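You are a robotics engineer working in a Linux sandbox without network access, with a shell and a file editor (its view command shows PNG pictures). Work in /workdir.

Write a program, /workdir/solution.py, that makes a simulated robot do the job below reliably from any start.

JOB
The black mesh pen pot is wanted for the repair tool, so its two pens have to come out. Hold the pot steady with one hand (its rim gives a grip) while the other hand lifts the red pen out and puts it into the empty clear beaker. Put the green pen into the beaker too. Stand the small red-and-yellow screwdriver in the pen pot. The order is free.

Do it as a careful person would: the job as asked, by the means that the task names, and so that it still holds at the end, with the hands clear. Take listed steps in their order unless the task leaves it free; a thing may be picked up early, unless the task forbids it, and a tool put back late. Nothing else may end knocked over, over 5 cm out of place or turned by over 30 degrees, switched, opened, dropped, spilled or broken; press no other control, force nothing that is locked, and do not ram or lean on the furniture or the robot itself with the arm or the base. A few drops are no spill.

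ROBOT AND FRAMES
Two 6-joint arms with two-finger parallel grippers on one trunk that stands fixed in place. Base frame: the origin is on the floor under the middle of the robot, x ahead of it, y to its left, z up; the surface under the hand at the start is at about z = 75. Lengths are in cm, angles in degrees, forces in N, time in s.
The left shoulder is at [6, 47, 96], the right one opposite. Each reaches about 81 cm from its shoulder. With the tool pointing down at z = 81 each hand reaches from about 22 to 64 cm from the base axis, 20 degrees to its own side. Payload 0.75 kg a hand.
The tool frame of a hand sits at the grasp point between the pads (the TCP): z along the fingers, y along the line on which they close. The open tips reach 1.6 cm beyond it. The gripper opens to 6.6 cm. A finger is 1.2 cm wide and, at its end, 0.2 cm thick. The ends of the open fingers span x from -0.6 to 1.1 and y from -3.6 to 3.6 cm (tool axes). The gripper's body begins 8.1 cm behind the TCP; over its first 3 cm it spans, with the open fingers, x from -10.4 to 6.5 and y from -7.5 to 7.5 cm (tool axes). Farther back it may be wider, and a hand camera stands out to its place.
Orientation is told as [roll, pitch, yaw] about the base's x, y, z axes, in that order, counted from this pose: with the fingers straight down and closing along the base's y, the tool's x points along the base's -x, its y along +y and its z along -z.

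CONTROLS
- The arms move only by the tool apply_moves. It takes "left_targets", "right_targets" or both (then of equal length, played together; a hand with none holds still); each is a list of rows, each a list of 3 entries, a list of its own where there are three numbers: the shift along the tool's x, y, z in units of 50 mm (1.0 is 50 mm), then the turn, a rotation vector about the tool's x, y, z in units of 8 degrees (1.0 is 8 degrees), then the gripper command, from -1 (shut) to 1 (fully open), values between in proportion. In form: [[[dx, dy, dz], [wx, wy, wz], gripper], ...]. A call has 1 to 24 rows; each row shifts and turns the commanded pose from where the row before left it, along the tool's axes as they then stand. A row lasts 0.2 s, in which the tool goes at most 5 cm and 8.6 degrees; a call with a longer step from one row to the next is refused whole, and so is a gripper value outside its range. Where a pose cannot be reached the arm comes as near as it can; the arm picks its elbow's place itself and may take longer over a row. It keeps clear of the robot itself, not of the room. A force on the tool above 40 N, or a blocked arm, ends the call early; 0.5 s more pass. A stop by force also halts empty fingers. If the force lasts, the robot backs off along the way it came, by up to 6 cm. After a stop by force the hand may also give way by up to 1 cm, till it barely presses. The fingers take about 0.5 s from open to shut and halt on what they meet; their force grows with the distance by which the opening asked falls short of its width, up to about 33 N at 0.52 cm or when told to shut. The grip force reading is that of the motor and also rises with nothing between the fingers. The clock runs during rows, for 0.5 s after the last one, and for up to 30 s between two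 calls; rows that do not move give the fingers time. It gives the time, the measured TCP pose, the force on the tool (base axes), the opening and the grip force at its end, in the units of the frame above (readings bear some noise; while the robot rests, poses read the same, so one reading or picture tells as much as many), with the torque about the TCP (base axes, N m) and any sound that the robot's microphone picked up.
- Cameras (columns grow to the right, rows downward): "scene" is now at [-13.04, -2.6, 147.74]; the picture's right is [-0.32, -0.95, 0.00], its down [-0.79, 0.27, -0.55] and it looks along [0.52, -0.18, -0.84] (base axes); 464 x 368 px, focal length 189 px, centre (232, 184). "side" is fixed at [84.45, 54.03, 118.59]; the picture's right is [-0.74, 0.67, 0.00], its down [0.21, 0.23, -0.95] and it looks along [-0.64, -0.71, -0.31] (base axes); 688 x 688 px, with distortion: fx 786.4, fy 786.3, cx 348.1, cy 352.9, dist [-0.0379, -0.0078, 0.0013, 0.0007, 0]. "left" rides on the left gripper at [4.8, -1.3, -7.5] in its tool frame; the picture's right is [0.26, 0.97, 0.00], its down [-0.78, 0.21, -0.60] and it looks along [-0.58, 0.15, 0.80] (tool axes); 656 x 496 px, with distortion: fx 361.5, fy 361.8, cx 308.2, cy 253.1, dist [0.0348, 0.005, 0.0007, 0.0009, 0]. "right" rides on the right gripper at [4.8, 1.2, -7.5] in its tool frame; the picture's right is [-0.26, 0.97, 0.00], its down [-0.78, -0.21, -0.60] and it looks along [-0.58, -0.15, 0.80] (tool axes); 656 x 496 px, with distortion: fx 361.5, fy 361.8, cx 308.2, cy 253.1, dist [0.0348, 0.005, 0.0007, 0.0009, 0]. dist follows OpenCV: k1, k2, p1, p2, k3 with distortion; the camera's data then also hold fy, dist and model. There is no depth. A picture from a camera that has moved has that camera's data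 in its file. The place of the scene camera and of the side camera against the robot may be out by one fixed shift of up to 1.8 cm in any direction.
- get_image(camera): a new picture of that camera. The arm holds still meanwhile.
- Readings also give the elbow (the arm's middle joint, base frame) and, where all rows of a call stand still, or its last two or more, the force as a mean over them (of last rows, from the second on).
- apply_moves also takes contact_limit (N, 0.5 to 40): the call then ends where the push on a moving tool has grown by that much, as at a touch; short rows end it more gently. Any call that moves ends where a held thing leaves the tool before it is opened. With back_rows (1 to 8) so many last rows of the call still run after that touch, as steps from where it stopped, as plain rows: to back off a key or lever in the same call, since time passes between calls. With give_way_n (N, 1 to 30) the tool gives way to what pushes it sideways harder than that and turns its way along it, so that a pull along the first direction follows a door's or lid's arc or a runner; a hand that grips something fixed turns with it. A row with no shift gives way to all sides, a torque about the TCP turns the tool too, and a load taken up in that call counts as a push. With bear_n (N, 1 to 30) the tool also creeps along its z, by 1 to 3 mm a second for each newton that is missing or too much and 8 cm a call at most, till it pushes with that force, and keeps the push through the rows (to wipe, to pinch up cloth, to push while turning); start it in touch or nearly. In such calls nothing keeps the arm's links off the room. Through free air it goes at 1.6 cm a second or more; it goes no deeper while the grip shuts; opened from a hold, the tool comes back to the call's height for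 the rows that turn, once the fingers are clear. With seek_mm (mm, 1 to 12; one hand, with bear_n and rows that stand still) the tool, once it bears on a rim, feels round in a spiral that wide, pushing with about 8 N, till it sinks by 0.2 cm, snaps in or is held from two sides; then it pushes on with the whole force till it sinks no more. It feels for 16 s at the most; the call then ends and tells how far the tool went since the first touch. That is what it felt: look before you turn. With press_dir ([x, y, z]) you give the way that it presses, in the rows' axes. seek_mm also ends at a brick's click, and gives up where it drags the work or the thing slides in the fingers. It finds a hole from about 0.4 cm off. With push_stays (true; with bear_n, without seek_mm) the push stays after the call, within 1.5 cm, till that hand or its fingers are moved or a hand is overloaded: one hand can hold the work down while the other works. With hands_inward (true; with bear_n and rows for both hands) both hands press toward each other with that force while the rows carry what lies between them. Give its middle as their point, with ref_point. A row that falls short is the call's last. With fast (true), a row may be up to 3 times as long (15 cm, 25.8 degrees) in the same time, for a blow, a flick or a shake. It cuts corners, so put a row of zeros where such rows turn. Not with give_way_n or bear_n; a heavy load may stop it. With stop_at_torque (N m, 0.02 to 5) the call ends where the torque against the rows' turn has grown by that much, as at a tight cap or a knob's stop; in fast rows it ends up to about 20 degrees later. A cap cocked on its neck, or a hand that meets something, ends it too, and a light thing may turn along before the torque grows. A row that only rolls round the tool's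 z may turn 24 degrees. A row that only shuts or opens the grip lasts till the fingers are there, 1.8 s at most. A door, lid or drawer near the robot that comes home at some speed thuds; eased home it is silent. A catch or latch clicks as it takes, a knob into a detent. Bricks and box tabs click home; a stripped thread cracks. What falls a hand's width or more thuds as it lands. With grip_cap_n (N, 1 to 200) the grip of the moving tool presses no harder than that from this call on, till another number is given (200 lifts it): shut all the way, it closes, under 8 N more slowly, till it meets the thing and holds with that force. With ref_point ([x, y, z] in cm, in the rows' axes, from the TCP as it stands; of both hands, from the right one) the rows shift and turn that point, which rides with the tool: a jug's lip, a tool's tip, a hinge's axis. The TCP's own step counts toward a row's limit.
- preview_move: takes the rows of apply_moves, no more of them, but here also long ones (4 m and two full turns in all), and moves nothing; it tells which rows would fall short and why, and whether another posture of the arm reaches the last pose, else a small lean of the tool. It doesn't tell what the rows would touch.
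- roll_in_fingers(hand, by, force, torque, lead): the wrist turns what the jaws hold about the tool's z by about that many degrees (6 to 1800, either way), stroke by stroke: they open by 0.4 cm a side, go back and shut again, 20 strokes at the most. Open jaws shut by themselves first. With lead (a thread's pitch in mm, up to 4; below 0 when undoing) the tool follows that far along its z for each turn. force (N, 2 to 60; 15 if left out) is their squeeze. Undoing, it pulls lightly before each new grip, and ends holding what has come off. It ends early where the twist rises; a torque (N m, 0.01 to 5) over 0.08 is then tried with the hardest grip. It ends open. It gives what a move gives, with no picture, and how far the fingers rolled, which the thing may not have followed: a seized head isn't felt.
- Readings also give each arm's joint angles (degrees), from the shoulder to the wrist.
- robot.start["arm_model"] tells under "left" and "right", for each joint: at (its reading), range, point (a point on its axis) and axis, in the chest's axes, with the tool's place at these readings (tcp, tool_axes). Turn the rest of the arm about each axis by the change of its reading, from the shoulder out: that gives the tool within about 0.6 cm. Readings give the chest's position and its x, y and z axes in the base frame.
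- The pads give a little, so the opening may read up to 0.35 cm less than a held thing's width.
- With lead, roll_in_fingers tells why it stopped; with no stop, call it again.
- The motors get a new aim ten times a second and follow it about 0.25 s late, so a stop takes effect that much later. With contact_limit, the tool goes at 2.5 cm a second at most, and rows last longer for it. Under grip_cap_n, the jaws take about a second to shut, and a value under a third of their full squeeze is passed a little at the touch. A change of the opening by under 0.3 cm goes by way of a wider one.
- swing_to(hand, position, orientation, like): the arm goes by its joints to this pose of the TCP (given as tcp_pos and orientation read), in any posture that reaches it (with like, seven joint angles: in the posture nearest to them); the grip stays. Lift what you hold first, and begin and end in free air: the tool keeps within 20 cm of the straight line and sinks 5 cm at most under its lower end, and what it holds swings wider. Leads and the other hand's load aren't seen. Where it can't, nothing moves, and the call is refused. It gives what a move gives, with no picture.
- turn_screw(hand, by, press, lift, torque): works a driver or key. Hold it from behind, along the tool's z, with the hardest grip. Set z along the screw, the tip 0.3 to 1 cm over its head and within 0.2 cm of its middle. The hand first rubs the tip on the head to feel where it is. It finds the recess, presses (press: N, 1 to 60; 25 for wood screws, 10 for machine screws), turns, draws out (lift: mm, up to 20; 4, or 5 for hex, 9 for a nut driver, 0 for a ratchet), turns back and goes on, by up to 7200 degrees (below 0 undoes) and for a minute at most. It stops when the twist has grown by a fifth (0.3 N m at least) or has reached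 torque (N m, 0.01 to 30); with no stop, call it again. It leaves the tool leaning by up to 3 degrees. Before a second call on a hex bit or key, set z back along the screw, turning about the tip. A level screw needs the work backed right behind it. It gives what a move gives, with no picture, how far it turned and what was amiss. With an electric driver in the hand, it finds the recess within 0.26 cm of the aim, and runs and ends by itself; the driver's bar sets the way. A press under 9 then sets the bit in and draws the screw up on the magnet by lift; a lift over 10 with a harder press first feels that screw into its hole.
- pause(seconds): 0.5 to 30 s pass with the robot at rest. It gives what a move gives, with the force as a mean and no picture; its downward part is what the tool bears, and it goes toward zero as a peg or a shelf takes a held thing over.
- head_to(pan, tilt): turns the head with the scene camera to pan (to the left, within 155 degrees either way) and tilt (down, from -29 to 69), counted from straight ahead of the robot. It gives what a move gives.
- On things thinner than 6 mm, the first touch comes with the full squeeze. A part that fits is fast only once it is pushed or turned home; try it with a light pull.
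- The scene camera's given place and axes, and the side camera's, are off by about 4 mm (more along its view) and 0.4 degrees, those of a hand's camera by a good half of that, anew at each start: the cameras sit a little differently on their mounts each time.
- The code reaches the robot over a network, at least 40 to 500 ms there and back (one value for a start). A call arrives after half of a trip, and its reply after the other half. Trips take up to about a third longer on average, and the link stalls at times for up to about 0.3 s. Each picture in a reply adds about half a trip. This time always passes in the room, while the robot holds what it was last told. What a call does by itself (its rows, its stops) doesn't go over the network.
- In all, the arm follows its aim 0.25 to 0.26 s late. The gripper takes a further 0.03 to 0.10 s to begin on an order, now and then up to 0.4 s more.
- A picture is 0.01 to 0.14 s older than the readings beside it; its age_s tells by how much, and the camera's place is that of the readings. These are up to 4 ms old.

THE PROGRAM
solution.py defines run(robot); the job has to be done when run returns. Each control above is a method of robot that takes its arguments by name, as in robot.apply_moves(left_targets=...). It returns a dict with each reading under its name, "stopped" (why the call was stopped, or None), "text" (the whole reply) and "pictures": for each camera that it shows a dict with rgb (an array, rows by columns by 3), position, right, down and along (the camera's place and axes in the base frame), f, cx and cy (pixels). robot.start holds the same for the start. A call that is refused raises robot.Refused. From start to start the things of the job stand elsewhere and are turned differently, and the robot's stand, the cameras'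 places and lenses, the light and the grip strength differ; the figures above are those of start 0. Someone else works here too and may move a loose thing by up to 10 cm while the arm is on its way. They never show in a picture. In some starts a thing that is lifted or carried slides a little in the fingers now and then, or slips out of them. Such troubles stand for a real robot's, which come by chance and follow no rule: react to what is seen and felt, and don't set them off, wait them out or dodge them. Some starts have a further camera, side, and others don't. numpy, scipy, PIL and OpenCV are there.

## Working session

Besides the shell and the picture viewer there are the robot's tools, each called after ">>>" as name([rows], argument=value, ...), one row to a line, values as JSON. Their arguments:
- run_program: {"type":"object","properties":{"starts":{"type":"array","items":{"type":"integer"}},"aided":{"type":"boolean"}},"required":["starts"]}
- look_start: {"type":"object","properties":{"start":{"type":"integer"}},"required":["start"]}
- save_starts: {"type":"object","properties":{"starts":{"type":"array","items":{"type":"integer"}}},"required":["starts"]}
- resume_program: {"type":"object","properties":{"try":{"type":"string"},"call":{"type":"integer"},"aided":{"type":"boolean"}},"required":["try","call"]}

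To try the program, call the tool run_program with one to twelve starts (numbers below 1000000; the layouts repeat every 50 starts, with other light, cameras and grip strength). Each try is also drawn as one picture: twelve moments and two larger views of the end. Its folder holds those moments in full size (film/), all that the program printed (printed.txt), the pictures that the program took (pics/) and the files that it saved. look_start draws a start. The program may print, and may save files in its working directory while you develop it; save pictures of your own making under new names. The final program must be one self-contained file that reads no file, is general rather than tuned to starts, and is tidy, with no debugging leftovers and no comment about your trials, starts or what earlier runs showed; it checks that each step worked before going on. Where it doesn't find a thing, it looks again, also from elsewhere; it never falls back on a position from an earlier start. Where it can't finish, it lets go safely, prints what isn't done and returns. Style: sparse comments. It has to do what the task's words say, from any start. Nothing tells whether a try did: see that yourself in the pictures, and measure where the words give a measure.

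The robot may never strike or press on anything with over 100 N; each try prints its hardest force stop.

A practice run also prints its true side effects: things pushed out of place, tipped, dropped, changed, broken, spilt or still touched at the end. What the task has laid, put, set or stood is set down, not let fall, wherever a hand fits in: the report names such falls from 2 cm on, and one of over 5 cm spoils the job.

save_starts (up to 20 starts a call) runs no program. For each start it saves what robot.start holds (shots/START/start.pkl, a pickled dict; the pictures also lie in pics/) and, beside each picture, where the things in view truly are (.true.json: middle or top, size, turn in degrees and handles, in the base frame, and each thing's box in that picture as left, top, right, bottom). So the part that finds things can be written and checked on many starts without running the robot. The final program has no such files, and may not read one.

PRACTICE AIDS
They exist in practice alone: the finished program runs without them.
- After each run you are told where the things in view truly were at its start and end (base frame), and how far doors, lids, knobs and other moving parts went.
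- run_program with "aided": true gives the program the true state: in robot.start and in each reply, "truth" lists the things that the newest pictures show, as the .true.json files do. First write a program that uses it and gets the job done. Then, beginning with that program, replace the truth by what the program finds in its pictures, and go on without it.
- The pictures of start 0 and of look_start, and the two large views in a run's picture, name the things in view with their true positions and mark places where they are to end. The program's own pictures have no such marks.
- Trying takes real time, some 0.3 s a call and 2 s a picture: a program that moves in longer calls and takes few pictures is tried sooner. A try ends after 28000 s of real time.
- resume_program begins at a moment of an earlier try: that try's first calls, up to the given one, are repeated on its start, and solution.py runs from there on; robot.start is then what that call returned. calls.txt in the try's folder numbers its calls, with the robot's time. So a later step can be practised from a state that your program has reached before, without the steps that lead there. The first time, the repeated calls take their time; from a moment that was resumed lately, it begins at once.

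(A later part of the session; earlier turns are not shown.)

>>> run_program(starts=[384,357,368,373,350,362,351,352,353,354])

```text
start 384: the program ran to its end; ended at 491 s after 222 calls; force stops 0; side effects: none; picture: runs/066_start384/film.png
truly, at the start (base frame, cm): pen pot middle [27.6, -3.0, 79.9], turned 6.0 degrees; pen middle [28.4, -3.8, 81.4], turned 6.0 degrees; beaker top [25.8, 7.6, 75.4], turned -157.0 degrees; pen middle [28.2, -1.9, 81.4], turned 3.0 degrees; red screwdriver middle [53.1, -7.2, 75.7], turned -151.0 degrees; pen pot top [27.6, -3.0, 75.4], turned 6.0 degrees; lab beaker middle [26.0, 7.7, 79.7], turned -157.0 degrees; thumb stick middle [42.6, 3.0, 78.2], turned to -0.0 degrees (shut 0.0, open 20.0); pair of tweezers middle [43.2, -14.9, 75.5], turned -134.0 degrees; tweezer leg middle [42.8, -16.1, 75.5], turned to -0.0 degrees (shut 0.0, open 4.0); ribbon cable middle [45.4, 0.7, 77.7], turned to 0.1 degrees (shut 0.0, open 50.0); worn battery pack middle [41.8, 0.6, 75.3], turned -34.0 degrees; ribbon loop middle [47.1, -0.3, 78.1], turned to -0.0 degrees (shut 0.0, open 50.0); thumb stick middle [48.7, 6.1, 78.3], turned to -0.0 degrees (shut 0.0, open 20.0); flex contact pad middle [49.6, -2.6, 78.3], turned to 1.5 degrees (shut 0.0, open 50.0); swivel cap middle [47.9, -10.1, 75.8], turned to -0.0 degrees (shut 0.0, open 360.0)
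truly, at the end (base frame, cm): pen pot middle [27.6, -2.4, 79.9], turned 9.0 degrees; pen middle [25.9, 5.6, 82.0], turned -144.0 degrees; beaker top [25.8, 7.6, 75.4], turned -157.0 degrees; pen middle [25.1, 6.9, 81.5], turned -129.0 degrees; red screwdriver middle [28.1, -2.8, 79.9], turned 136.0 degrees; pen pot top [27.6, -2.4, 75.4], turned 9.0 degrees; cordless soldering iron middle [42.8, 46.7, 76.2], turned -90.0 degrees; green circuit board middle [49.2, 41.0, 75.6], turned -90.0 degrees; soldering tray middle [46.5, 46.0, 75.7], turned -90.0 degrees; red circuit board middle [41.5, -52.0, 75.3], turned -90.0 degrees; tweezer leg middle [42.8, -16.1, 75.5], turned to -0.0 degrees (shut 0.0, open 4.0); pair of tweezers middle [43.2, -14.9, 75.5], turned -134.0 degrees; test key middle [58.7, -42.4, 76.8], slid to -0.0 (shut 0.0, open 0.2); battery tester middle [61.2, -40.0, 75.9], turned -90.0 degrees; inner frame middle [49.3, -14.3, 75.7], turned -123.0 degrees; blue circuit board middle [58.5, 44.0, 75.3], turned -90.0 degrees
truly, parts that move: thumb stick turns from 0 (shut) to 20 (open) degrees: -0 at the start, -0 to -0 on the way, -0 at the end; tweezer leg turns from 0 (shut) to 4 (open) degrees: -0 at the start, -0 to -0 on the way, -0 at the end; ribbon cable turns from 0 (shut) to 50 (open) degrees: 0.1 at the start, 0.1 to 0.1 on the way, 0.1 at the end; ribbon loop turns from 0 (shut) to 50 (open) degrees: -0 at the start, -0 to -0 on the way, -0 at the end; thumb stick turns from 0 (shut) to 20 (open) degrees: -0 at the start, -0 to -0 on the way, -0 at the end; flex contact pad turns from 0 (shut) to 50 (open) degrees: 1.5 at the start, 1.5 to 1.5 on the way, 1.5 at the end; swivel cap turns from 0 (shut) to 360 (open) degrees: -0 at the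 start, -0.5 to 0.3 on the way, 0.3 at the end; flex tail turns from 0 (shut) to 50 (open) degrees: -0 at the start, -0 to -0 on the way, -0 at the end
47 near r lifted 3
86 Setback: the red pen is not in the fingers.
150 Setback: the beaker is not under the hand.
222 Done: both pens are in the beaker and the screwdriver stands in the pen pot.

start 357: the program ran to its end; ended at 331 s after 158 calls; force stops 0; side effects: none; picture: runs/066_start357/film.png
truly, at the start (base frame, cm): pen pot middle [28.4, -13.5, 79.9], turned -70.0 degrees; pen middle [27.9, -14.5, 81.4], turned -69.0 degrees; beaker top [23.5, 18.3, 75.4], turned 48.0 degrees; pen middle [29.6, -13.8, 81.4], turned -73.0 degrees; red screwdriver middle [53.1, -12.2, 75.7], turned -151.0 degrees; pen pot top [28.4, -13.5, 75.4], turned -70.0 degrees; thumb stick middle [42.6, -2.0, 78.2], turned to -0.0 degrees (shut 0.0, open 20.0); thumb stick middle [48.7, 1.1, 78.3], turned to -0.0 degrees (shut 0.0, open 20.0); ribbon cable middle [45.4, -4.3, 77.7], turned to 0.1 degrees (shut 0.0, open 50.0); ribbon loop middle [47.1, -5.3, 78.1], turned to -0.0 degrees (shut 0.0, open 50.0); opened gamepad middle [46.6, -1.6, 76.6], turned -90.0 degrees; worn battery pack middle [41.8, -4.4, 75.3], turned -34.0 degrees; flex tail middle [52.3, -2.4, 78.4], turned to -0.0 degrees (shut 0.0, open 50.0); flex contact pad middle [49.6, -7.6, 78.3], turned to 1.5 degrees (shut 0.0, open 50.0); key board middle [50.6, -4.1, 77.2], turned -90.0 degrees; lab beaker middle [23.4, 18.2, 79.7], turned 48.0 degrees
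truly, at the end (base frame, cm): pen pot middle [28.8, -14.0, 79.9], turned -64.0 degrees; pen middle [23.5, 17.4, 81.5], turned -72.0 degrees; beaker top [23.5, 18.3, 75.4], turned 47.0 degrees; pen middle [24.5, 17.8, 81.7], turned -77.0 degrees; red screwdriver middle [29.4, -14.3, 79.8], turned 144.0 degrees; pen pot top [28.8, -14.0, 75.4], turned -64.0 degrees; iron's power key middle [42.8, 41.6, 77.2], slid to -0.0 (shut 0.0, open 0.2); swivel cap middle [26.6, -12.2, 84.7], turned to -0.9 degrees (shut 0.0, open 360.0); cordless soldering iron middle [42.8, 41.7, 76.2], turned -90.0 degrees; soldering tray middle [46.5, 41.0, 75.7], turned -90.0 degrees; green circuit board middle [49.2, 36.0, 75.6], turned -90.0 degrees; tweezer leg middle [42.8, -21.1, 75.5], turned to -0.0 degrees (shut 0.0, open 4.0); pair of tweezers middle [43.2, -19.9, 75.5], turned -134.0 degrees; lab beaker middle [23.4, 18.2, 79.7], turned 47.0 degrees; inner frame middle [49.3, -19.3, 75.7], turned -123.0 degrees; blue circuit board middle [58.5, 39.0, 75.3], turned -90.0 degrees
truly, parts that move: thumb stick turns from 0 (shut) to 20 (open) degrees: -0 at the start, -0 to -0 on the way, -0 at the end; thumb stick turns from 0 (shut) to 20 (open) degrees: -0 at the start, -0 to -0 on the way, -0 at the end; ribbon cable turns from 0 (shut) to 50 (open) degrees: 0.1 at the start, 0.1 to 0.1 on the way, 0.1 at the end; ribbon loop turns from 0 (shut) to 50 (open) degrees: -0 at the start, -0 to -0 on the way, -0 at the end; flex tail turns from 0 (shut) to 50 (open) degrees: -0 at the start, -0 to -0 on the way, -0 at the end; flex contact pad turns from 0 (shut) to 50 (open) degrees: 1.5 at the start, 1.5 to 1.5 on the way, 1.5 at the end; tweezer leg turns from 0 (shut) to 4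 (open) degrees: -0 at the start, -0 to -0 on the way, -0 at the end; iron's power key slides from 0 (shut) to 2 (open) mm: -0 at the start, -0 to -0 on the way, -0 at the end
48 near g lifted 3
158 Done: both pens are in the beaker and the screwdriver stands in the pen pot.

start 368: the program ran to its end; ended at 362 s after 181 calls; force stops 0; side effects: none; picture: runs/066_start368/film.png
truly, at the start (base frame, cm): pen pot middle [27.0, -9.0, 79.9], turned -170.0 degrees; pen middle [26.1, -8.3, 81.4], turned -169.0 degrees; beaker top [32.6, 19.0, 75.4], turned 176.0 degrees; pen middle [26.5, -10.1, 81.4], turned -173.0 degrees; red screwdriver middle [53.1, -7.2, 75.7], turned -151.0 degrees; pen pot top [27.0, -9.0, 75.4], turned -170.0 degrees; pair of tweezers middle [43.2, -14.9, 75.5], turned -134.0 degrees; tweezer leg middle [42.8, -16.1, 75.5], turned to -0.0 degrees (shut 0.0, open 4.0); lab beaker middle [32.8, 19.0, 79.7], turned 176.0 degrees; thumb stick middle [42.6, 3.0, 78.2], turned to -0.0 degrees (shut 0.0, open 20.0); inner frame middle [49.3, -14.3, 75.7], turned -123.0 degrees; swivel cap middle [47.9, -10.1, 75.8], turned to -0.0 degrees (shut 0.0, open 360.0); ribbon cable middle [45.4, 0.7, 77.7], turned to 0.1 degrees (shut 0.0, open 50.0); worn battery pack middle [41.8, 0.6, 75.3], turned -34.0 degrees; ribbon loop middle [47.1, -0.3, 78.1], turned to -0.0 degrees (shut 0.0, open 50.0); flex contact pad middle [49.6, -2.7, 78.3], turned to 1.5 degrees (shut 0.0, open 50.0)
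truly, at the end (base frame, cm): pen pot middle [26.7, -8.6, 79.9], turned -174.0 degrees; pen middle [31.8, 18.8, 81.6], turned -131.0 degrees; beaker top [32.6, 19.0, 75.4], turned 176.0 degrees; pen middle [32.3, 17.3, 82.0], turned -90.0 degrees; red screwdriver middle [26.5, -8.2, 80.2], turned 127.0 degrees; pen pot top [26.7, -8.6, 75.4], turned -174.0 degrees; lab beaker middle [32.8, 19.0, 79.7], turned 176.0 degrees; cordless soldering iron middle [42.8, 46.7, 76.2], turned -90.0 degrees; green circuit board middle [49.2, 41.0, 75.6], turned -90.0 degrees; soldering tray middle [46.5, 46.0, 75.7], turned -90.0 degrees; red circuit board middle [41.5, -52.0, 75.3], turned -90.0 degrees; tweezer leg middle [42.8, -16.1, 75.5], turned to -0.0 degrees (shut 0.0, open 4.0); test key middle [58.7, -42.4, 76.8], slid to -0.0 (shut 0.0, open 0.2); pair of tweezers middle [43.2, -14.9, 75.5], turned -134.0 degrees; swivel cap middle [24.8, -6.0, 85.4], turned to 1.0 degrees (shut 0.0, open 360.0); battery tester middle [61.2, -40.0, 75.9], turned -90.0 degrees
truly, parts that move: tweezer leg turns from 0 (shut) to 4 (open) degrees: -0 at the start, -0 to -0 on the way, -0 at the end; thumb stick turns from 0 (shut) to 20 (open) degrees: -0 at the start, -0 to -0 on the way, -0 at the end; swivel cap turns from 0 (shut) to 360 (open) degrees: -0 at the start, -0 to 1 on the way, 1 at the end; ribbon cable turns from 0 (shut) to 50 (open) degrees: 0.1 at the start, 0.1 to 0.1 on the way, 0.1 at the end; ribbon loop turns from 0 (shut) to 50 (open) degrees: -0 at the start, -0 to -0 on the way, -0 at the end; flex contact pad turns from 0 (shut) to 50 (open) degrees: 1.5 at the start, 1.5 to 1.5 on the way, 1.5 at the end; thumb stick turns from 0 (shut) to 20 (open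) degrees: -0 at the start, -0 to -0 on the way, -0 at the end; thumb stick turns from 0 (shut) to 20 (open) degrees: -0 at the start, -0 to -0 on the way, -0 at the end
50 near g lifted 0
53 Setback: the red pen is not in the fingers.
72 near r lifted 25
181 Done: both pens are in the beaker and the screwdriver stands in the pen pot.

start 373: the program ran to its end; ended at 425 s after 207 calls; force stops 1, the hardest at 40 N; side effects: none; picture: runs/066_start373/film.png
truly, at the start (base frame, cm): pen pot middle [27.3, -13.5, 79.9], turned -12.0 degrees; pen middle [27.8, -14.5, 81.4], turned -12.0 degrees; beaker top [31.9, 23.5, 75.4], turned 28.0 degrees; pen middle [28.2, -12.7, 81.4], turned -15.0 degrees; red screwdriver middle [58.1, -12.2, 75.7], turned -151.0 degrees; pen pot top [27.3, -13.5, 75.4], turned -12.0 degrees; lab beaker middle [31.7, 23.4, 79.7], turned 28.0 degrees; thumb stick middle [47.6, -2.0, 78.2], turned to -0.0 degrees (shut 0.0, open 20.0); thumb stick middle [53.7, 1.1, 78.3], turned to -0.0 degrees (shut 0.0, open 20.0); ribbon cable middle [50.4, -4.3, 77.7], turned to 0.1 degrees (shut 0.0, open 50.0); opened gamepad middle [51.6, -1.6, 76.6], turned -90.0 degrees; worn battery pack middle [46.8, -4.4, 75.3], turned -34.0 degrees; ribbon loop middle [52.1, -5.3, 78.1], turned to -0.0 degrees (shut 0.0, open 50.0); flex tail middle [57.3, -2.4, 78.4], turned to -0.0 degrees (shut 0.0, open 50.0); flex contact pad middle [54.6, -7.6, 78.3], turned to 1.5 degrees (shut 0.0, open 50.0); key board middle [55.6, -4.1, 77.2], turned -90.0 degrees
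truly, at the end (base frame, cm): pen pot middle [27.3, -14.1, 79.9], turned -15.0 degrees; pen middle [31.4, 22.0, 81.9], turned -92.0 degrees; beaker top [31.9, 23.5, 75.4], turned 28.0 degrees; pen middle [33.1, 22.4, 81.8], turned -108.0 degrees; red screwdriver middle [27.0, -13.6, 80.2], turned 140.0 degrees; pen pot top [27.3, -14.1, 75.4], turned -15.0 degrees; lab beaker middle [31.7, 23.4, 79.7], turned 28.0 degrees; swivel cap middle [24.9, -11.9, 85.5], turned to -0.7 degrees (shut 0.0, open 360.0); cordless soldering iron middle [47.8, 41.7, 76.2], turned -90.0 degrees; tweezer leg middle [47.8, -21.1, 75.5], turned to -0.0 degrees (shut 0.0, open 4.0); pair of tweezers middle [48.2, -19.9, 75.5], turned -134.0 degrees; soldering tray middle [51.5, 41.0, 75.7], turned -90.0 degrees; green circuit board middle [54.2, 36.0, 75.6], turned -90.0 degrees; inner frame middle [54.3, -19.3, 75.7], turned -123.0 degrees; red circuit board middle [46.5, -57.0, 75.3], turned -90.0 degrees
truly, parts that move: thumb stick turns from 0 (shut) to 20 (open) degrees: -0 at the start, -0 to -0 on the way, -0 at the end; thumb stick turns from 0 (shut) to 20 (open) degrees: -0 at the start, -0 to -0 on the way, -0 at the end; ribbon cable turns from 0 (shut) to 50 (open) degrees: 0.1 at the start, 0.1 to 0.1 on the way, 0.1 at the end; ribbon loop turns from 0 (shut) to 50 (open) degrees: -0 at the start, -0 to -0 on the way, -0 at the end; flex tail turns from 0 (shut) to 50 (open) degrees: -0 at the start, -0 to -0 on the way, -0 at the end; flex contact pad turns from 0 (shut) to 50 (open) degrees: 1.5 at the start, 1.5 to 1.5 on the way, 1.5 at the end; tweezer leg turns from 0 (shut) to 4 (open) degrees: -0 at the start, -0 to -0 on the way, -0 at the end; swivel cap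 turns from 0 (shut) to 360 (open) degrees: -0 at the start, -0.7 to -0 on the way, -0.7 at the end
48 near g lifted 76
54 Setback: no free pose over the beaker.
72 Setback: the right arm stopped: stopped in row 3 (right hand): the force on the tool passed its limit at 40 N 
207 Done: both pens are in the beaker and the screwdriver stands in the pen pot.

start 350: the program ran to its end; ended at 515 s after 239 calls; force stops 0; side effects: none; picture: runs/066_start350/film.png
truly, at the start (base frame, cm): pen pot middle [23.3, -1.8, 79.9], turned 169.0 degrees; pen middle [22.7, -0.8, 81.4], turned 169.0 degrees; beaker top [33.5, 9.8, 75.4], turned 55.0 degrees; pen middle [22.4, -2.6, 81.4], turned 166.0 degrees; red screwdriver middle [53.1, -12.2, 75.7], turned -151.0 degrees; pen pot top [23.3, -1.8, 75.4], turned 169.0 degrees; lab beaker middle [33.4, 9.7, 79.7], turned 55.0 degrees; pair of tweezers middle [43.2, -19.9, 75.5], turned -134.0 degrees; tweezer leg middle [42.8, -21.1, 75.5], turned to -0.0 degrees (shut 0.0, open 4.0); swivel cap middle [47.9, -15.1, 75.8], turned to -0.0 degrees (shut 0.0, open 360.0); inner frame middle [49.3, -19.3, 75.7], turned -123.0 degrees; flex contact pad middle [49.6, -7.6, 78.3], turned to 1.5 degrees (shut 0.0, open 50.0); ribbon loop middle [47.1, -5.3, 78.1], turned to -0.0 degrees (shut 0.0, open 50.0); ribbon cable middle [45.4, -4.3, 77.7], turned to 0.1 degrees (shut 0.0, open 50.0); thumb stick middle [42.6, -2.0, 78.2], turned to -0.0 degrees (shut 0.0, open 20.0); worn battery pack middle [41.8, -4.4, 75.3], turned -34.0 degrees
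truly, at the end (base frame, cm): pen pot middle [23.2, -0.8, 79.9], turned 163.0 degrees; pen middle [31.7, 11.1, 82.3], turned 145.0 degrees; beaker top [33.6, 9.7, 75.4], turned 54.0 degrees; pen middle [33.9, 11.1, 81.8], turned 97.0 degrees; red screwdriver middle [23.1, -0.6, 80.2], turned 131.0 degrees; pen pot top [23.2, -0.8, 75.4], turned 163.0 degrees; iron's power key middle [42.8, 41.6, 77.2], slid to -0.0 (shut 0.0, open 0.2); cordless soldering iron middle [42.8, 41.7, 76.2], turned -90.0 degrees; soldering tray middle [46.5, 41.0, 75.7], turned -90.0 degrees; green circuit board middle [49.2, 36.0, 75.6], turned -90.0 degrees; tweezer leg middle [42.8, -21.1, 75.5], turned to -0.0 degrees (shut 0.0, open 4.0); pair of tweezers middle [43.2, -19.9, 75.5], turned -134.0 degrees; inner frame middle [49.3, -19.3, 75.7], turned -123.0 degrees; lab beaker middle [33.5, 9.5, 79.7], turned 54.0 degrees; test key middle [58.7, -47.4, 76.8], slid to -0.0 (shut 0.0, open 0.2); red circuit board middle [41.5, -57.0, 75.3], turned -90.0 degrees
truly, parts that move: tweezer leg turns from 0 (shut) to 4 (open) degrees: -0 at the start, -0 to -0 on the way, -0 at the end; swivel cap turns from 0 (shut) to 360 (open) degrees: -0 at the start, -0.4 to 0.7 on the way, 0.7 at the end; flex contact pad turns from 0 (shut) to 50 (open) degrees: 1.5 at the start, 1.5 to 1.5 on the way, 1.5 at the end; ribbon loop turns from 0 (shut) to 50 (open) degrees: -0 at the start, -0 to -0 on the way, -0 at the end; ribbon cable turns from 0 (shut) to 50 (open) degrees: 0.1 at the start, 0.1 to 0.1 on the way, 0.1 at the end; thumb stick turns from 0 (shut) to 20 (open) degrees: -0 at the start, -0 to -0 on the way, -0 at the end; thumb stick turns from 0 (shut) to 20 (open) degrees: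 -0 at the start, -0 to -0 on the way, -0 at the end; thumb stick turns from 0 (shut) to 20 (open) degrees: -0 at the start, -0 to -0 on the way, -0 at the end
44 Setback: something is in the way of the left hand.
55 Setback: the green pen is not where it was.
78 near g lifted 19
121 Setback: the left arm stopped: stopped in row 12 (left hand): the held thing left the tool; the commanded pose
122 Setback: the green pen is not in the fingers.
239 Done: both pens are in the beaker and the screwdriver stands in the pen pot.

start 362: the program ran to its end; ended at 397 s after 203 calls; force stops 0; side effects: none; picture: runs/066_start362/film.png
truly, at the start (base frame, cm): pen pot middle [27.0, -9.1, 79.9], turned 134.0 degrees; pen middle [27.1, -8.0, 81.4], turned 135.0 degrees; beaker top [31.7, 8.0, 75.4], turned -54.0 degrees; pen middle [25.8, -9.3, 81.4], turned 131.0 degrees; red screwdriver middle [53.1, -12.2, 75.7], turned -151.0 degrees; pen pot top [27.0, -9.1, 75.4], turned 134.0 degrees; lab beaker middle [31.6, 8.1, 79.7], turned -54.0 degrees; thumb stick middle [42.6, -2.0, 78.2], turned to -0.0 degrees (shut 0.0, open 20.0); pair of tweezers middle [43.2, -19.9, 75.5], turned -134.0 degrees; thumb stick middle [48.7, 1.1, 78.3], turned to -0.0 degrees (shut 0.0, open 20.0); tweezer leg middle [42.8, -21.1, 75.5], turned to -0.0 degrees (shut 0.0, open 4.0); ribbon cable middle [45.4, -4.3, 77.7], turned to 0.1 degrees (shut 0.0, open 50.0); ribbon loop middle [47.1, -5.3, 78.1], turned to -0.0 degrees (shut 0.0, open 50.0); opened gamepad middle [46.6, -1.6, 76.6], turned -90.0 degrees; worn battery pack middle [41.8, -4.4, 75.3], turned -34.0 degrees; swivel cap middle [47.9, -15.1, 75.8], turned to -0.0 degrees (shut 0.0, open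 360.0)
truly, at the end (base frame, cm): pen pot middle [25.9, -8.6, 79.9], turned 140.0 degrees; pen middle [30.8, 7.0, 81.9], turned -161.0 degrees; beaker top [31.7, 8.0, 75.4], turned -54.0 degrees; pen middle [32.5, 10.0, 82.3], turned 72.0 degrees; red screwdriver middle [26.9, -9.5, 80.0], turned 76.0 degrees; pen pot top [25.9, -8.6, 75.4], turned 140.0 degrees; iron's power key middle [42.8, 41.6, 77.2], slid to -0.0 (shut 0.0, open 0.2); cordless soldering iron middle [42.8, 41.7, 76.2], turned -90.0 degrees; soldering tray middle [46.5, 41.0, 75.7], turned -90.0 degrees; green circuit board middle [49.2, 36.0, 75.6], turned -90.0 degrees; tweezer leg middle [42.8, -21.1, 75.5], turned to -0.0 degrees (shut 0.0, open 4.0); pair of tweezers middle [43.2, -19.9, 75.5], turned -134.0 degrees; swivel cap middle [27.7, -6.5, 85.1], turned to 2.5 degrees (shut 0.0, open 360.0); inner frame middle [49.3, -19.3, 75.7], turned -123.0 degrees; test key middle [58.7, -47.4, 76.8], slid to -0.0 (shut 0.0, open 0.2); red circuit board middle [41.5, -57.0, 75.3], turned -90.0 degrees
truly, parts that move: thumb stick turns from 0 (shut) to 20 (open) degrees: -0 at the start, -0 to -0 on the way, -0 at the end; thumb stick turns from 0 (shut) to 20 (open) degrees: -0 at the start, -0 to -0 on the way, -0 at the end; tweezer leg turns from 0 (shut) to 4 (open) degrees: -0 at the start, -0 to -0 on the way, -0 at the end; ribbon cable turns from 0 (shut) to 50 (open) degrees: 0.1 at the start, 0.1 to 0.1 on the way, 0.1 at the end; ribbon loop turns from 0 (shut) to 50 (open) degrees: -0 at the start, -0 to -0 on the way, -0 at the end; swivel cap turns from 0 (shut) to 360 (open) degrees: -0 at the start, -0.1 to 2.5 on the way, 2.5 at the end; flex tail turns from 0 (shut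) to 50 (open) degrees: -0 at the start, -0 to -0 on the way, -0 at the end; flex contact pad turns from 0 (shut) to 50 (open) degrees: 1.5 at the start, 1.5 to 1.5 on the way, 1.5 at the end
50 near g lifted 49
90 Setback: the left arm stopped: stopped in row 15 (left hand): the held thing left the tool; the commanded pose
91 Setback: the green pen is not in the fingers.
189 Setback: the pen pot is not under the hand.
197 Setback: the right arm stopped: stopped in row 11 (right hand): the held thing left the tool; the commanded po
199 Setback: the screwdriver is not in the fingers.
203 Done: both pens are in the beaker and the screwdriver stands in the pen pot.

start 351: the program ran to its end; ended at 308 s after 167 calls; force stops 0; side effects: none; picture: runs/066_start351/film.png
truly, at the start (base frame, cm): pen pot middle [29.0, 2.4, 79.9], turned 70.0 degrees; pen middle [30.1, 2.8, 81.4], turned 71.0 degrees; beaker top [33.0, 25.7, 75.4], turned 29.0 degrees; pen middle [28.3, 3.4, 81.4], turned 67.0 degrees; red screwdriver middle [53.1, -12.2, 75.7], turned -151.0 degrees; pen pot top [29.0, 2.4, 75.4], turned 70.0 degrees; lab beaker middle [32.8, 25.6, 79.7], turned 29.0 degrees; thumb stick middle [42.6, -2.0, 78.2], turned to -0.0 degrees (shut 0.0, open 20.0); ribbon cable middle [45.4, -4.3, 77.7], turned to 0.1 degrees (shut 0.0, open 50.0); worn battery pack middle [41.8, -4.4, 75.3], turned -34.0 degrees; ribbon loop middle [47.1, -5.3, 78.1], turned to -0.0 degrees (shut 0.0, open 50.0); pair of tweezers middle [43.2, -19.9, 75.5], turned -134.0 degrees; tweezer leg middle [42.8, -21.1, 75.5], turned to -0.0 degrees (shut 0.0, open 4.0); flex contact pad middle [49.6, -7.6, 78.3], turned to 1.5 degrees (shut 0.0, open 50.0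); swivel cap middle [47.9, -15.1, 75.8], turned to -0.0 degrees (shut 0.0, open 360.0); opened gamepad middle [46.6, -1.6, 76.6], turned -90.0 degrees
truly, at the end (base frame, cm): pen pot middle [28.7, 2.7, 79.9], turned 74.0 degrees; pen middle [34.6, 26.7, 82.2], turned 56.0 degrees; beaker top [33.0, 25.7, 75.4], turned 29.0 degrees; pen middle [33.9, 25.6, 81.5], turned 21.0 degrees; red screwdriver middle [28.9, 3.4, 80.3], turned 91.0 degrees; pen pot top [28.7, 2.7, 75.4], turned 74.0 degrees; lab beaker middle [32.8, 25.6, 79.7], turned 29.0 degrees; cordless soldering iron middle [42.8, 41.7, 76.2], turned -90.0 degrees; soldering tray middle [46.5, 41.0, 75.7], turned -90.0 degrees; green circuit board middle [49.2, 36.0, 75.6], turned -90.0 degrees; tweezer leg middle [42.8, -21.1, 75.5], turned to -0.0 degrees (shut 0.0, open 4.0); pair of tweezers middle [43.2, -19.9, 75.5], turned -134.0 degrees; swivel cap middle [28.8, 6.0, 85.6], turned to -0.9 degrees (shut 0.0, open 360.0); inner frame middle [49.3, -19.3, 75.7], turned -123.0 degrees; blue circuit board middle [58.5, 39.0, 75.3], turned -90.0 degrees; red circuit board middle [41.5, -57.0, 75.3], turned -90.0 degrees
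truly, parts that move: thumb stick turns from 0 (shut) to 20 (open) degrees: -0 at the start, -0 to -0 on the way, -0 at the end; ribbon cable turns from 0 (shut) to 50 (open) degrees: 0.1 at the start, 0.1 to 0.1 on the way, 0.1 at the end; ribbon loop turns from 0 (shut) to 50 (open) degrees: -0 at the start, -0 to -0 on the way, -0 at the end; tweezer leg turns from 0 (shut) to 4 (open) degrees: -0 at the start, -0 to -0 on the way, -0 at the end; flex contact pad turns from 0 (shut) to 50 (open) degrees: 1.5 at the start, 1.5 to 1.5 on the way, 1.5 at the end; swivel cap turns from 0 (shut) to 360 (open) degrees: -0 at the start, -0.9 to 0.3 on the way, -0.9 at the end; thumb stick turns from 0 (shut) to 20 (open) degrees: -0 at the start, -0 to -0 on the way, -0 at the end; thumb stick turns from 0 (shut) to 20 (open) degrees: -0 at the start, -0 to -0 on the way, -0 at the end
46 near g lifted 70
146 Setback: the screwdriver has turned in the fingers.
167 Done: both pens are in the beaker and the screwdriver stands in the pen pot.

start 352: the program ran to its end; ended at 576 s after 308 calls; force stops 0; side effects: none; picture: runs/066_start352/film.png
truly, at the start (base frame, cm): pen pot middle [26.9, -8.3, 79.9], turned 139.0 degrees; pen middle [26.9, -7.2, 81.4], turned 139.0 degrees; beaker top [31.4, 7.1, 75.4], turned -82.0 degrees; pen middle [25.7, -8.6, 81.4], turned 136.0 degrees; red screwdriver middle [58.1, -17.2, 75.7], turned -151.0 degrees; pen pot top [26.9, -8.3, 75.4], turned 139.0 degrees; lab beaker middle [31.4, 7.3, 79.7], turned -82.0 degrees; thumb stick middle [47.6, -7.0, 78.2], turned to -0.0 degrees (shut 0.0, open 20.0); thumb stick middle [53.7, -3.9, 78.3], turned to -0.0 degrees (shut 0.0, open 20.0); ribbon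 cable middle [50.4, -9.3, 77.7], turned to 0.1 degrees (shut 0.0, open 50.0); opened gamepad middle [51.6, -6.7, 76.6], turned -90.0 degrees; worn battery pack middle [46.8, -9.4, 75.3], turned -34.0 degrees; ribbon loop middle [52.1, -10.3, 78.1], turned to -0.0 degrees (shut 0.0, open 50.0); pair of tweezers middle [48.2, -24.9, 75.5], turned -134.0 degrees; tweezer leg middle [47.8, -26.1, 75.5], turned to -0.0 degrees (shut 0.0, open 4.0); flex tail middle [57.3, -7.4, 78.4], turned to -0.0 degrees (shut 0.0, open 50.0)
truly, at the end (base frame, cm): pen pot middle [26.7, -8.3, 79.9], turned 137.0 degrees; pen middle [31.6, 8.3, 81.5], turned 121.0 degrees; beaker top [31.4, 7.1, 75.4], turned -82.0 degrees; pen middle [29.6, 7.0, 82.1], turned -175.0 degrees; red screwdriver middle [31.5, -14.2, 75.6], turned 85.0 degrees; pen pot top [26.7, -8.3, 75.4], turned 137.0 degrees; cordless soldering iron middle [47.8, 36.7, 76.2], turned -90.0 degrees; pair of tweezers middle [48.2, -24.9, 75.5], turned -134.0 degrees; tweezer leg middle [47.8, -26.1, 75.5], turned to -0.0 degrees (shut 0.0, open 4.0); soldering tray middle [51.5, 36.0, 75.7], turned -90.0 degrees; green circuit board middle [54.2, 31.0, 75.6], turned -90.0 degrees; inner frame middle [54.3, -24.3, 75.7], turned -123.0 degrees; lab beaker middle [31.4, 7.3, 79.7], turned -82.0 degrees; flex contact pad middle [54.6, -12.7, 78.3], turned to 1.5 degrees (shut 0.0, open 50.0); ribbon loop middle [52.1, -10.3, 78.1], turned to -0.0 degrees (shut 0.0, open 50.0)
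truly, parts that move: thumb stick turns from 0 (shut) to 20 (open) degrees: -0 at the start, -0 to -0 on the way, -0 at the end; thumb stick turns from 0 (shut) to 20 (open) degrees: -0 at the start, -0 to -0 on the way, -0 at the end; ribbon cable turns from 0 (shut) to 50 (open) degrees: 0.1 at the start, 0.1 to 0.1 on the way, 0.1 at the end; ribbon loop turns from 0 (shut) to 50 (open) degrees: -0 at the start, -0 to -0 on the way, -0 at the end; tweezer leg turns from 0 (shut) to 4 (open) degrees: -0 at the start, -0 to -0 on the way, -0 at the end; flex tail turns from 0 (shut) to 50 (open) degrees: -0 at the start, -0 to -0 on the way, -0 at the end; flex contact pad turns from 0 (shut) to 50 (open) degrees: 1.5 at the start, 1.5 to 1.5 on the way, 1.5 at the end; swivel cap turns from 0 (shut) to 360 (open) degrees: -0 at the start, -23.7 to 0.8 on the way, -14.9 at the end
43 Setback: the left arm stopped: stopped in row 14 (left hand): the held thing left the tool; the commanded pose
45 Setback: the red pen is not in the fingers.
169 Setback: the right arm stopped: stopped in row 13 (right hand): the held thing left the tool; the commanded po
170 Setback: the screwdriver is not in the fingers.
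208 Setback: the right arm stopped: stopped in row 3 (right hand): the held thing left the tool; the commanded pos
229 Setback: the right arm stopped: stopped in row 7 (right hand): the held thing left the tool; the commanded pos
230 Setback: the screwdriver is not in the fingers.
268 Setback: the right arm stopped: stopped in row 3 (right hand): the held thing left the tool; the commanded pos
288 Setback: the right arm stopped: stopped in row 7 (right hand): the held thing left the tool; the commanded pos
289 Setback: the screwdriver is not in the fingers.
308 Setback: no free pose to take the screwdriver.
308 Setback: no free pose to take the screwdriver.
308 Not done: the screwdriver is not in the pen pot.

start 353: the program ran to its end; ended at 322 s after 153 calls; force stops 0; side effects: none; picture: runs/066_start353/film.png
truly, at the start (base frame, cm): pen pot middle [25.4, -11.0, 79.9], turned 116.0 degrees; pen middle [25.8, -10.0, 81.4], turned 117.0 degrees; beaker top [34.0, 25.3, 75.4], turned 177.0 degrees; pen middle [24.2, -10.8, 81.4], turned 113.0 degrees; red screwdriver middle [53.1, -12.2, 75.7], turned -151.0 degrees; pen pot top [25.4, -11.0, 75.4], turned 116.0 degrees; thumb stick middle [42.6, -2.0, 78.2], turned to -0.0 degrees (shut 0.0, open 20.0); thumb stick middle [48.7, 1.1, 78.3], turned to -0.0 degrees (shut 0.0, open 20.0); lab beaker middle [34.2, 25.3, 79.7], turned 177.0 degrees; ribbon cable middle [45.4, -4.3, 77.7], turned to 0.1 degrees (shut 0.0, open 50.0); opened gamepad middle [46.6, -1.6, 76.6], turned -90.0 degrees; ribbon loop middle [47.1, -5.3, 78.1], turned to -0.0 degrees (shut 0.0, open 50.0); worn battery pack middle [41.8, -4.4, 75.3], turned -34.0 degrees; flex tail middle [52.3, -2.4,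 78.4], turned to -0.0 degrees (shut 0.0, open 50.0); flex contact pad middle [49.6, -7.6, 78.3], turned to 1.5 degrees (shut 0.0, open 50.0); key board middle [50.6, -4.1, 77.2], turned -90.0 degrees
truly, at the end (base frame, cm): pen pot middle [25.1, -10.9, 79.9], turned 118.0 degrees; pen middle [36.4, 25.3, 82.3], turned -17.0 degrees; beaker top [34.0, 25.3, 75.4], turned 177.0 degrees; pen middle [32.3, 24.4, 82.3], turned -157.0 degrees; red screwdriver middle [25.2, -11.4, 79.8], turned 111.0 degrees; pen pot top [25.1, -10.9, 75.4], turned 118.0 degrees; lab beaker middle [34.2, 25.3, 79.7], turned 177.0 degrees; cordless soldering iron middle [42.8, 41.7, 76.2], turned -90.0 degrees; soldering tray middle [46.5, 41.0, 75.7], turned -90.0 degrees; green circuit board middle [49.2, 36.0, 75.6], turned -90.0 degrees; tweezer leg middle [42.8, -21.1, 75.5], turned to -0.0 degrees (shut 0.0, open 4.0); pair of tweezers middle [43.2, -19.9, 75.5], turned -134.0 degrees; swivel cap middle [24.0, -8.4, 84.7], turned to -1.3 degrees (shut 0.0, open 360.0); inner frame middle [49.3, -19.3, 75.7], turned -123.0 degrees; blue circuit board middle [58.5, 39.0, 75.3], turned -90.0 degrees; solder reel middle [57.9, 47.2, 76.2], turned -130.0 degrees
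truly, parts that move: thumb stick turns from 0 (shut) to 20 (open) degrees: -0 at the start, -0 to -0 on the way, -0 at the end; thumb stick turns from 0 (shut) to 20 (open) degrees: -0 at the start, -0 to -0 on the way, -0 at the end; ribbon cable turns from 0 (shut) to 50 (open) degrees: 0.1 at the start, 0.1 to 0.1 on the way, 0.1 at the end; ribbon loop turns from 0 (shut) to 50 (open) degrees: -0 at the start, -0 to -0 on the way, -0 at the end; flex tail turns from 0 (shut) to 50 (open) degrees: -0 at the start, -0 to -0 on the way, -0 at the end; flex contact pad turns from 0 (shut) to 50 (open) degrees: 1.5 at the start, 1.5 to 1.5 on the way, 1.5 at the end; tweezer leg turns from 0 (shut) to 4 (open) degrees: -0 at the start, -0 to -0 on the way, -0 at the end; iron's power key slides from 0 (shut) to 2 (open) mm: -0 at the start, -0 to -0 on the way, -0 at the end
31 Setback: the red pen is not where it was.
50 near r lifted 51
153 Done: both pens are in the beaker and the screwdriver stands in the pen pot.

start 354: the program ran to its end; ended at 543 s after 261 calls; force stops 0; side effects: none; picture: runs/066_start354/film.png
truly, at the start (base frame, cm): pen pot middle [26.8, -6.3, 79.9], turned -83.0 degrees; pen middle [26.1, -7.1, 81.4], turned -82.0 degrees; beaker top [30.6, 15.4, 75.4], turned -26.0 degrees; pen middle [27.9, -6.9, 81.4], turned -86.0 degrees; red screwdriver middle [53.1, -12.2, 75.7], turned -151.0 degrees; pen pot top [26.8, -6.3, 75.4], turned -83.0 degrees; lab beaker middle [30.4, 15.5, 79.7], turned -26.0 degrees; thumb stick middle [42.6, -2.0, 78.2], turned to -0.0 degrees (shut 0.0, open 20.0); thumb stick middle [48.7, 1.1, 78.3], turned to -0.0 degrees (shut 0.0, open 20.0); ribbon cable middle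 [45.4, -4.3, 77.7], turned to 0.1 degrees (shut 0.0, open 50.0); opened gamepad middle [46.6, -1.6, 76.6], turned -90.0 degrees; ribbon loop middle [47.1, -5.3, 78.1], turned to -0.0 degrees (shut 0.0, open 50.0); worn battery pack middle [41.8, -4.4, 75.3], turned -34.0 degrees; flex tail middle [52.3, -2.4, 78.4], turned to -0.0 degrees (shut 0.0, open 50.0); flex contact pad middle [49.6, -7.6, 78.3], turned to 1.5 degrees (shut 0.0, open 50.0); key board middle [50.6, -4.1, 77.2], turned -90.0 degrees
truly, at the end (base frame, cm): pen pot middle [27.3, -6.0, 79.9], turned -78.0 degrees; pen middle [30.1, 14.3, 81.6], turned -62.0 degrees; beaker top [30.6, 15.4, 75.4], turned -26.0 degrees; pen middle [31.3, 14.8, 81.5], turned -67.0 degrees; red screwdriver middle [26.6, -5.6, 80.2], turned 145.0 degrees; pen pot top [27.3, -6.0, 75.4], turned -78.0 degrees; cordless soldering iron middle [42.8, 41.7, 76.2], turned -90.0 degrees; soldering tray middle [46.5, 41.0, 75.7], turned -90.0 degrees; green circuit board middle [49.2, 36.0, 75.6], turned -90.0 degrees; tweezer leg middle [42.8, -21.1, 75.5], turned to -0.0 degrees (shut 0.0, open 4.0); pair of tweezers middle [43.2, -19.9, 75.5], turned -134.0 degrees; lab beaker middle [30.4, 15.5, 79.7], turned -26.0 degrees; inner frame middle [49.3, -19.3, 75.7], turned -123.0 degrees; test key middle [58.7, -47.4, 76.8], slid to -0.0 (shut 0.0, open 0.2); red circuit board middle [41.5, -57.0, 75.3], turned -90.0 degrees; swivel cap middle [24.5, -4.2, 85.6], turned to -1.8 degrees (shut 0.0, open 360.0)
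truly, parts that move: thumb stick turns from 0 (shut) to 20 (open) degrees: -0 at the start, -0 to -0 on the way, -0 at the end; thumb stick turns from 0 (shut) to 20 (open) degrees: -0 at the start, -0 to -0 on the way, -0 at the end; ribbon cable turns from 0 (shut) to 50 (open) degrees: 0.1 at the start, 0.1 to 0.1 on the way, 0.1 at the end; ribbon loop turns from 0 (shut) to 50 (open) degrees: -0 at the start, -0 to -0 on the way, -0 at the end; flex tail turns from 0 (shut) to 50 (open) degrees: -0 at the start, -0 to -0 on the way, -0 at the end; flex contact pad turns from 0 (shut) to 50 (open) degrees: 1.5 at the start, 1.5 to 1.5 on the way, 1.5 at the end; tweezer leg turns from 0 (shut) to 4 (open) degrees: -0 at the start, -0 to -0 on the way, -0 at the end; test key slides from 0 (shut) to 2 (open) mm: -0 at the start, -0 to -0 on the way, -0 at the end
40 Setback: something is in the way of the right hand.
59 near g lifted 14
76 Setback: the green pen came along with the red pen.
92 near r lifted 5
124 Setback: the right arm stopped: stopped in row 10 (right hand): the held thing left the tool; the commanded po
125 Setback: the red pen is not in the fingers.
150 Setback: no free pose to take the red pen.
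261 Done: both pens are in the beaker and the screwdriver stands in the pen pot.
```

```bash
cd /workdir/runs; awk '$1>=150' 066_start352/trace.txt | grep -v "glide" | cut -c1-170 | head -150
```

```text
151     screwdriver q 0.83 [ 62.98 -13.16  75.99] [-0.83 -0.55 -0.03]
153     screwdriver q 0.79 [ 62.62 -13.29  76.02] [-0.84 -0.55 -0.03]
155     screwdriver q 0.82 [ 62.64 -13.2   76.06] [-0.84 -0.55 -0.03]
158       heave right -0.82 [ 54.66 -18.44  78.22] gap 2.2
159     screwdriver q 0.8 [ 62.54 -13.25  76.07] [-0.84 -0.55 -0.03]
160       heave right -0.23 [ 54.68 -18.47  77.94] gap 2.2
161       heave right -0.13 [ 54.52 -18.6   77.67] gap 2.2
162       heave right -0.07 [ 54.55 -18.59  77.64] gap 2.2
163       heave right -0.07 [ 54.52 -18.62  77.61] gap 2.2
164       grip right 0 gap 1.21 4.4
165       grip right 0 gap 1.14 21.3
166       heave right 2.2 [ 55.05 -18.2   79.71] gap 1.14
167 stand right
168     held screwdriver cover 115 s 9.4 pv -68
169   [call 169 apply_moves stopped in row 13 (right hand): the held thing left the tool; the commanded pose is now the measured one ['stopped in row 13 (right hand): the
169 PRINT Setback: the right arm stopped: stopped in row 13 (right hand): the held thing left the tool; the commanded pose is now the measured one.
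169 stand right
170 PRINT Setback: the screwdriver is not in the fingers.
170 find_rod  screwdriver
170 look_into right pen pot 
172     pen pot  q [0.83] of 124 [26.39 -7.76 74.45] d [ 0.03  0.72 -0.61] tilt [-1.6  5.   0.2]
172     screwdriver q 0.0 [29.24 -5.76 74.9 ] [-0.18  0.07  0.98]
174     pen pot  q [1.] of 115 [26.25 -7.01 74.7 ] d [-0.14  0.75 -0.03] tilt [-2.4  3.7  0.6]
174     screwdriver q 0.0 [ 26.17 -10.37  75.15] [0.25 0.36 0.9 ]
176     pen pot  q [0.51] of 115 [26.97 -7.52 75.19] d [ 0.72 -0.5   0.34] tilt [ 0.3  4.1 -0. ]
176     screwdriver q 0.0 [27.48 -7.78 75.65] [0.07 0.3  0.95]
177 look_into left beaker 
180     beaker  q [0.82] of 96 [31.4   7.12 74.51] d [ 0.05 -0.1  -0.3 ] tilt [-1.9 -0.1  0.5]
180     screwdriver q 0.06 [29.69  5.48 74.96] [0.28 0.27 0.92]
182     beaker  q [0.82] of 96 [31.47  6.77 74.88] d [ 0.08 -0.34  0.13] tilt [-2.6  1.9  0.8]
182     screwdriver q 0.05 [30.52  4.87 75.36] [0.01 0.02 1.  ]
184     beaker  q [0.77] of 96 [31.41  6.55 75.09] d [-0.07 -0.22  0.15] tilt [-2.1  2.3  1.1]
184     screwdriver q 0.05 [32.93  5.74 75.49] [-0.28  0.26  0.92]
188     screwdriver q 0.89 [ 41.25 -21.36  75.53] [-0.56  0.82 -0.05]
190     screwdriver q 0.86 [ 40.51 -20.92  75.34] [-0.57  0.82 -0.04]
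190 pick right screwdriver cost 7.8 s 9.3 pivot 105
191 sink_onto right cost 7.8 s 9.3 pivot 105  
192     screwdriver q 0.91 [ 40.28 -20.45  75.09] [-0.58  0.82 -0.  ]
194     screwdriver q 0.91 [ 40.37 -20.52  75.25] [-0.58  0.82 -0.01]
196     screwdriver q 0.91 [ 40.4  -20.53  75.34] [-0.58  0.82 -0.01]
198     screwdriver q 0.91 [ 40.17 -20.6   75.26] [-0.58  0.81 -0.01]
201       heave right -0.86 [ 35.02 -12.93  77.74] gap 2.19
202     screwdriver q 0.91 [ 40.08 -20.6   75.23] [-0.58  0.82 -0.  ]
203       heave right -0.2 [ 34.95 -13.    77.42] gap 2.19
204       heave right -0.1 [ 34.88 -13.01  77.36] gap 2.19
205       heave right -0.08 [ 34.86 -13.02  77.34] gap 2.19
206       heave right -0.07 [ 34.77 -13.01  77.15] gap 2.19
207       grip right 0 gap 1.11 3.3
208   [call 208 apply_moves stopped in row 3 (right hand): the held thing left the tool; the commanded pose is now the measured one ['stopped in row 3 (right hand): the h
208 PRINT Setback: the right arm stopped: stopped in row 3 (right hand): the held thing left the tool; the commanded pose is now the measured one.
209 pick right screwdriver cost 6.8 s 9.6 pivot 101
210 sink_onto right cost 6.8 s 9.6 pivot 101  
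211     screwdriver q 0.92 [ 40.38 -20.07  75.35] [-0.59  0.81 -0.01]
213     screwdriver q 0.91 [ 40.4  -20.05  75.35] [-0.59  0.81 -0.01]
215     screwdriver q 0.91 [ 40.42 -20.04  75.29] [-0.59  0.81 -0.01]
217     screwdriver q 0.9 [ 40.21 -20.16  75.29] [-0.59  0.81 -0.01]
219       heave right -0.74 [ 34.72 -12.15  77.77] gap 2.19
220     screwdriver q 0.91 [ 40.13 -20.15  75.3 ] [-0.59  0.81 -0.01]
221       heave right -0.21 [ 34.58 -12.31  77.47] gap 2.19
222       heave right -0.11 [ 34.57 -12.31  77.46] gap 2.19
223       heave right -0.1 [ 34.58 -12.31  77.43] gap 2.19
224       heave right -0.09 [ 34.59 -12.29  77.42] gap 2.19
225       heave right -0.09 [ 34.46 -12.48  77.18] gap 2.19
226       grip right 0 gap 1.24 2.5
227       grip right 0 gap 1.16 19.5
228       heave right 2.2 [ 35.02 -11.73  79.39] gap 1.16
229   [call 229 apply_moves stopped in row 7 (right hand): the held thing left the tool; the commanded pose is now the measured one ['heard: thud', 'stopped in row 7 (rig
229 PRINT Setback: the right arm stopped: stopped in row 7 (right hand): the held thing left the tool; the commanded pose is now the measured one.
229 stand right
230 PRINT Setback: the screwdriver is not in the fingers.
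230 find_rod  screwdriver
230 look_into right pen pot 
232     pen pot  q [0.92] of 127 [26.34 -7.01 75.07] d [-0.63  0.5  -0.02] tilt [-1.5  3.   0.3]
232     screwdriver q 0.0 [24.75 -3.98 75.52] [-0.1  -0.34  0.94]
234     pen pot  q [0.94] of 116 [25.48 -6.19 75.23] d [-0.86  0.82  0.19] tilt [-1.  2. -1.]
234     screwdriver q 0.0 [25.9  -5.32 75.67] [ 0.14 -0.28  0.95]
237     pen pot  q [0.96] of 110 [25.89 -7.18 75.33] d [ 0.41 -0.99  0.21] tilt [-1.4  4.3  0.8]
237     screwdriver q 0.0 [25.11 -9.86 75.77] [-0.12  0.42  0.9 ]
238 look_into left beaker 
240     beaker  q [0.78] of 96 [31.26  6.94 74.74] d [-0.14  0.39 -0.3 ] tilt [-2.6  0.8  1.4]
240     screwdriver q 0.07 [29.78  4.59 75.22] [0.24 0.42 0.88]
242     beaker  q [0.85] of 96 [31.44  6.84 74.68] d [ 0.17 -0.1  -0.19] tilt [-3.   1.2  1. ]
242     screwdriver q 0.04 [30.76  3.79 75.13] [0.07 0.5  0.86]
244     beaker  q [0.76] of 96 [31.45  6.78 74.79] d [ 0.01 -0.06 -0.05] tilt [-2.8  2.8  0.8]
244     screwdriver q 0.06 [31.77  8.69 75.25] [-0.23 -0.28  0.93]
247     screwdriver q 0.84 [ 35.13 -22.36  75.5 ] [ 0.12  0.99 -0.03]
249     screwdriver q 0.9 [ 34.47 -22.02  75.03] [ 0.11  0.99 -0.03]
249 pick right screwdriver cost 8.2 s 9.4 pivot 105
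250 sink_onto right cost 8.2 s 9.4 pivot 105  
251     screwdriver q 0.91 [ 34.06 -21.39  75.12] [0.08 1.   0.02]
253     screwdriver q 0.92 [ 34.15 -21.44  75.28] [0.09 1.   0.02]
255     screwdriver q 0.92 [ 34.16 -21.43  75.23] [0.09 1.   0.02]
257     screwdriver q 0.91 [ 33.93 -21.54  75.13] [0.08 1.   0.03]
259     screwdriver q 0.91 [ 33.92 -21.57  75.22] [0.08 1.   0.03]
261       heave right -0.77 [ 34.65 -12.29  77.94] gap 2.19
262     screwdriver q 0.91 [ 33.83 -21.51  75.04] [0.08 1.   0.04]
263       heave right -0.18 [ 34.52 -12.45  77.53] gap 2.19
264       heave right -0.07 [ 34.53 -12.45  77.53] gap 2.19
265       heave right -0.07 [ 34.56 -12.47  77.51] gap 2.19
266       heave right -0.07 [ 34.56 -12.54  77.4 ] gap 2.19
267       grip right 0 gap 1.1 4.4
268   [call 268 apply_moves stopped in row 3 (right hand): the held thing left the tool; the commanded pose is now the measured one ['stopped in row 3 (right hand): the h
268 PRINT Setback: the right arm stopped: stopped in row 3 (right hand): the held thing left the tool; the commanded pose is now the measured one.
269 pick right screwdriver cost 25.9 s 9.3 pivot 104
270 sink_onto right cost 25.9 s 9.3 pivot 104  
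271     screwdriver q 0.91 [ 34.11 -21.27  75.22] [0.1  0.99 0.02]
273     screwdriver q 0.91 [ 34.07 -21.23  75.17] [0.1  0.99 0.02]
275     screwdriver q 0.92 [ 34.09 -21.25  75.15] [0.1  0.99 0.02]
277     screwdriver q 0.9 [ 33.85 -21.36  75.05] [0.1  0.99 0.04]
280       heave right -0.74 [ 35.12 -12.04  77.79] gap 2.16
281     screwdriver q 0.9 [ 33.82 -21.35  75.06] [0.1  0.99 0.04]
282       heave right -0.24 [ 34.91 -12.08  77.45] gap 2.16
283       heave right -0.13 [ 34.87 -12.07  77.3 ] gap 2.16
284       heave right -0.08 [ 34.68 -12.12  77.07] gap 2.16
285       grip right 0 gap 1.29 2.9
286       grip right 0 gap 1.2 20.5
287       heave right 2.2 [ 35.21 -11.4   79.31] gap 1.2
288   [call 288 apply_moves stopped in row 7 (right hand): the held thing left the tool; the commanded pose is now the measured one ['stopped in row 7 (right hand): the h
288 PRINT Setback: the right arm stopped: stopped in row 7 (right hand): the held thing left the tool; the commanded pose is now the measured one.
288 stand right
289 PRINT Setback: the screwdriver is not in the fingers.
289 find_rod  screwdriver
289 look_into right pen pot 
291     pen pot  q [0.98] of 144 [26.41 -7.46 74.77] d [ 0.52 -0.29 -0.4 ] tilt [-1.8  4.   0.2]
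291     screwdriver q 0.0 [24.74 -4.88 75.22] [0.29 0.01 0.96]
293     pen pot  q [0.8] of 112 [26.48 -7.92 74.21] d [ 0.07 -0.46 -0.67] tilt [ 0.1  5.7 -0.5]
293     screwdriver q 0.0 [27.09 -8.67 74.66] [-0.29  0.2   0.93]
295     pen pot  q [0.99] of 110 [26.3  -6.76 74.82] d [-0.18  1.17  0.22] tilt [-1.8  3.3  0.5]
295     screwdriver q 0.01 [29.71 -6.06 75.26] [-0.1   0.07  0.99]
296 look_into left beaker 
298     beaker  q [0.84] of 96 [31.29  6.93 74.56] d [-0.15  0.15 -0.33] tilt [-3.1  0.8  0.9]
298     screwdriver q 0.06 [30.1   4.86 75.  ] [0.19 0.33 0.92]
300     beaker  q [0.64] of 96 [31.26  7.16 74.75] d [-0.04  0.23 -0.03] tilt [-2.2 -0.6  1. ]
300     screwdriver q 0.05 [28.77  4.66 75.22] [0.31 0.46 0.83]
302     beaker  q [0.63] of 96 [30.72  6.94 74.73] d [-0.54 -0.22 -0.15] tilt [-1.6  1.3  2.2]
302     screwdriver q 0.01 [29.38  6.24 75.15] [0.2  0.3  0.93]
305     screwdriver q 0.81 [ 32.85 -19.07  75.58] [ 0.03  1.   -0.02]
307     screwdriver q 0.86 [ 32.21 -19.38  75.27] [ 0.03  1.   -0.03]
308 PRINT Setback: no free pose to take the screwdriver.
308 put_back left
308 put_back right
308 PRINT Setback: no free pose to take the screwdriver.
308 put_back left
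308 put_back right
308 release_pot
308 put_back left
308 put_back right
308 PRINT Not done: the screwdriver is not in the pen pot.
```

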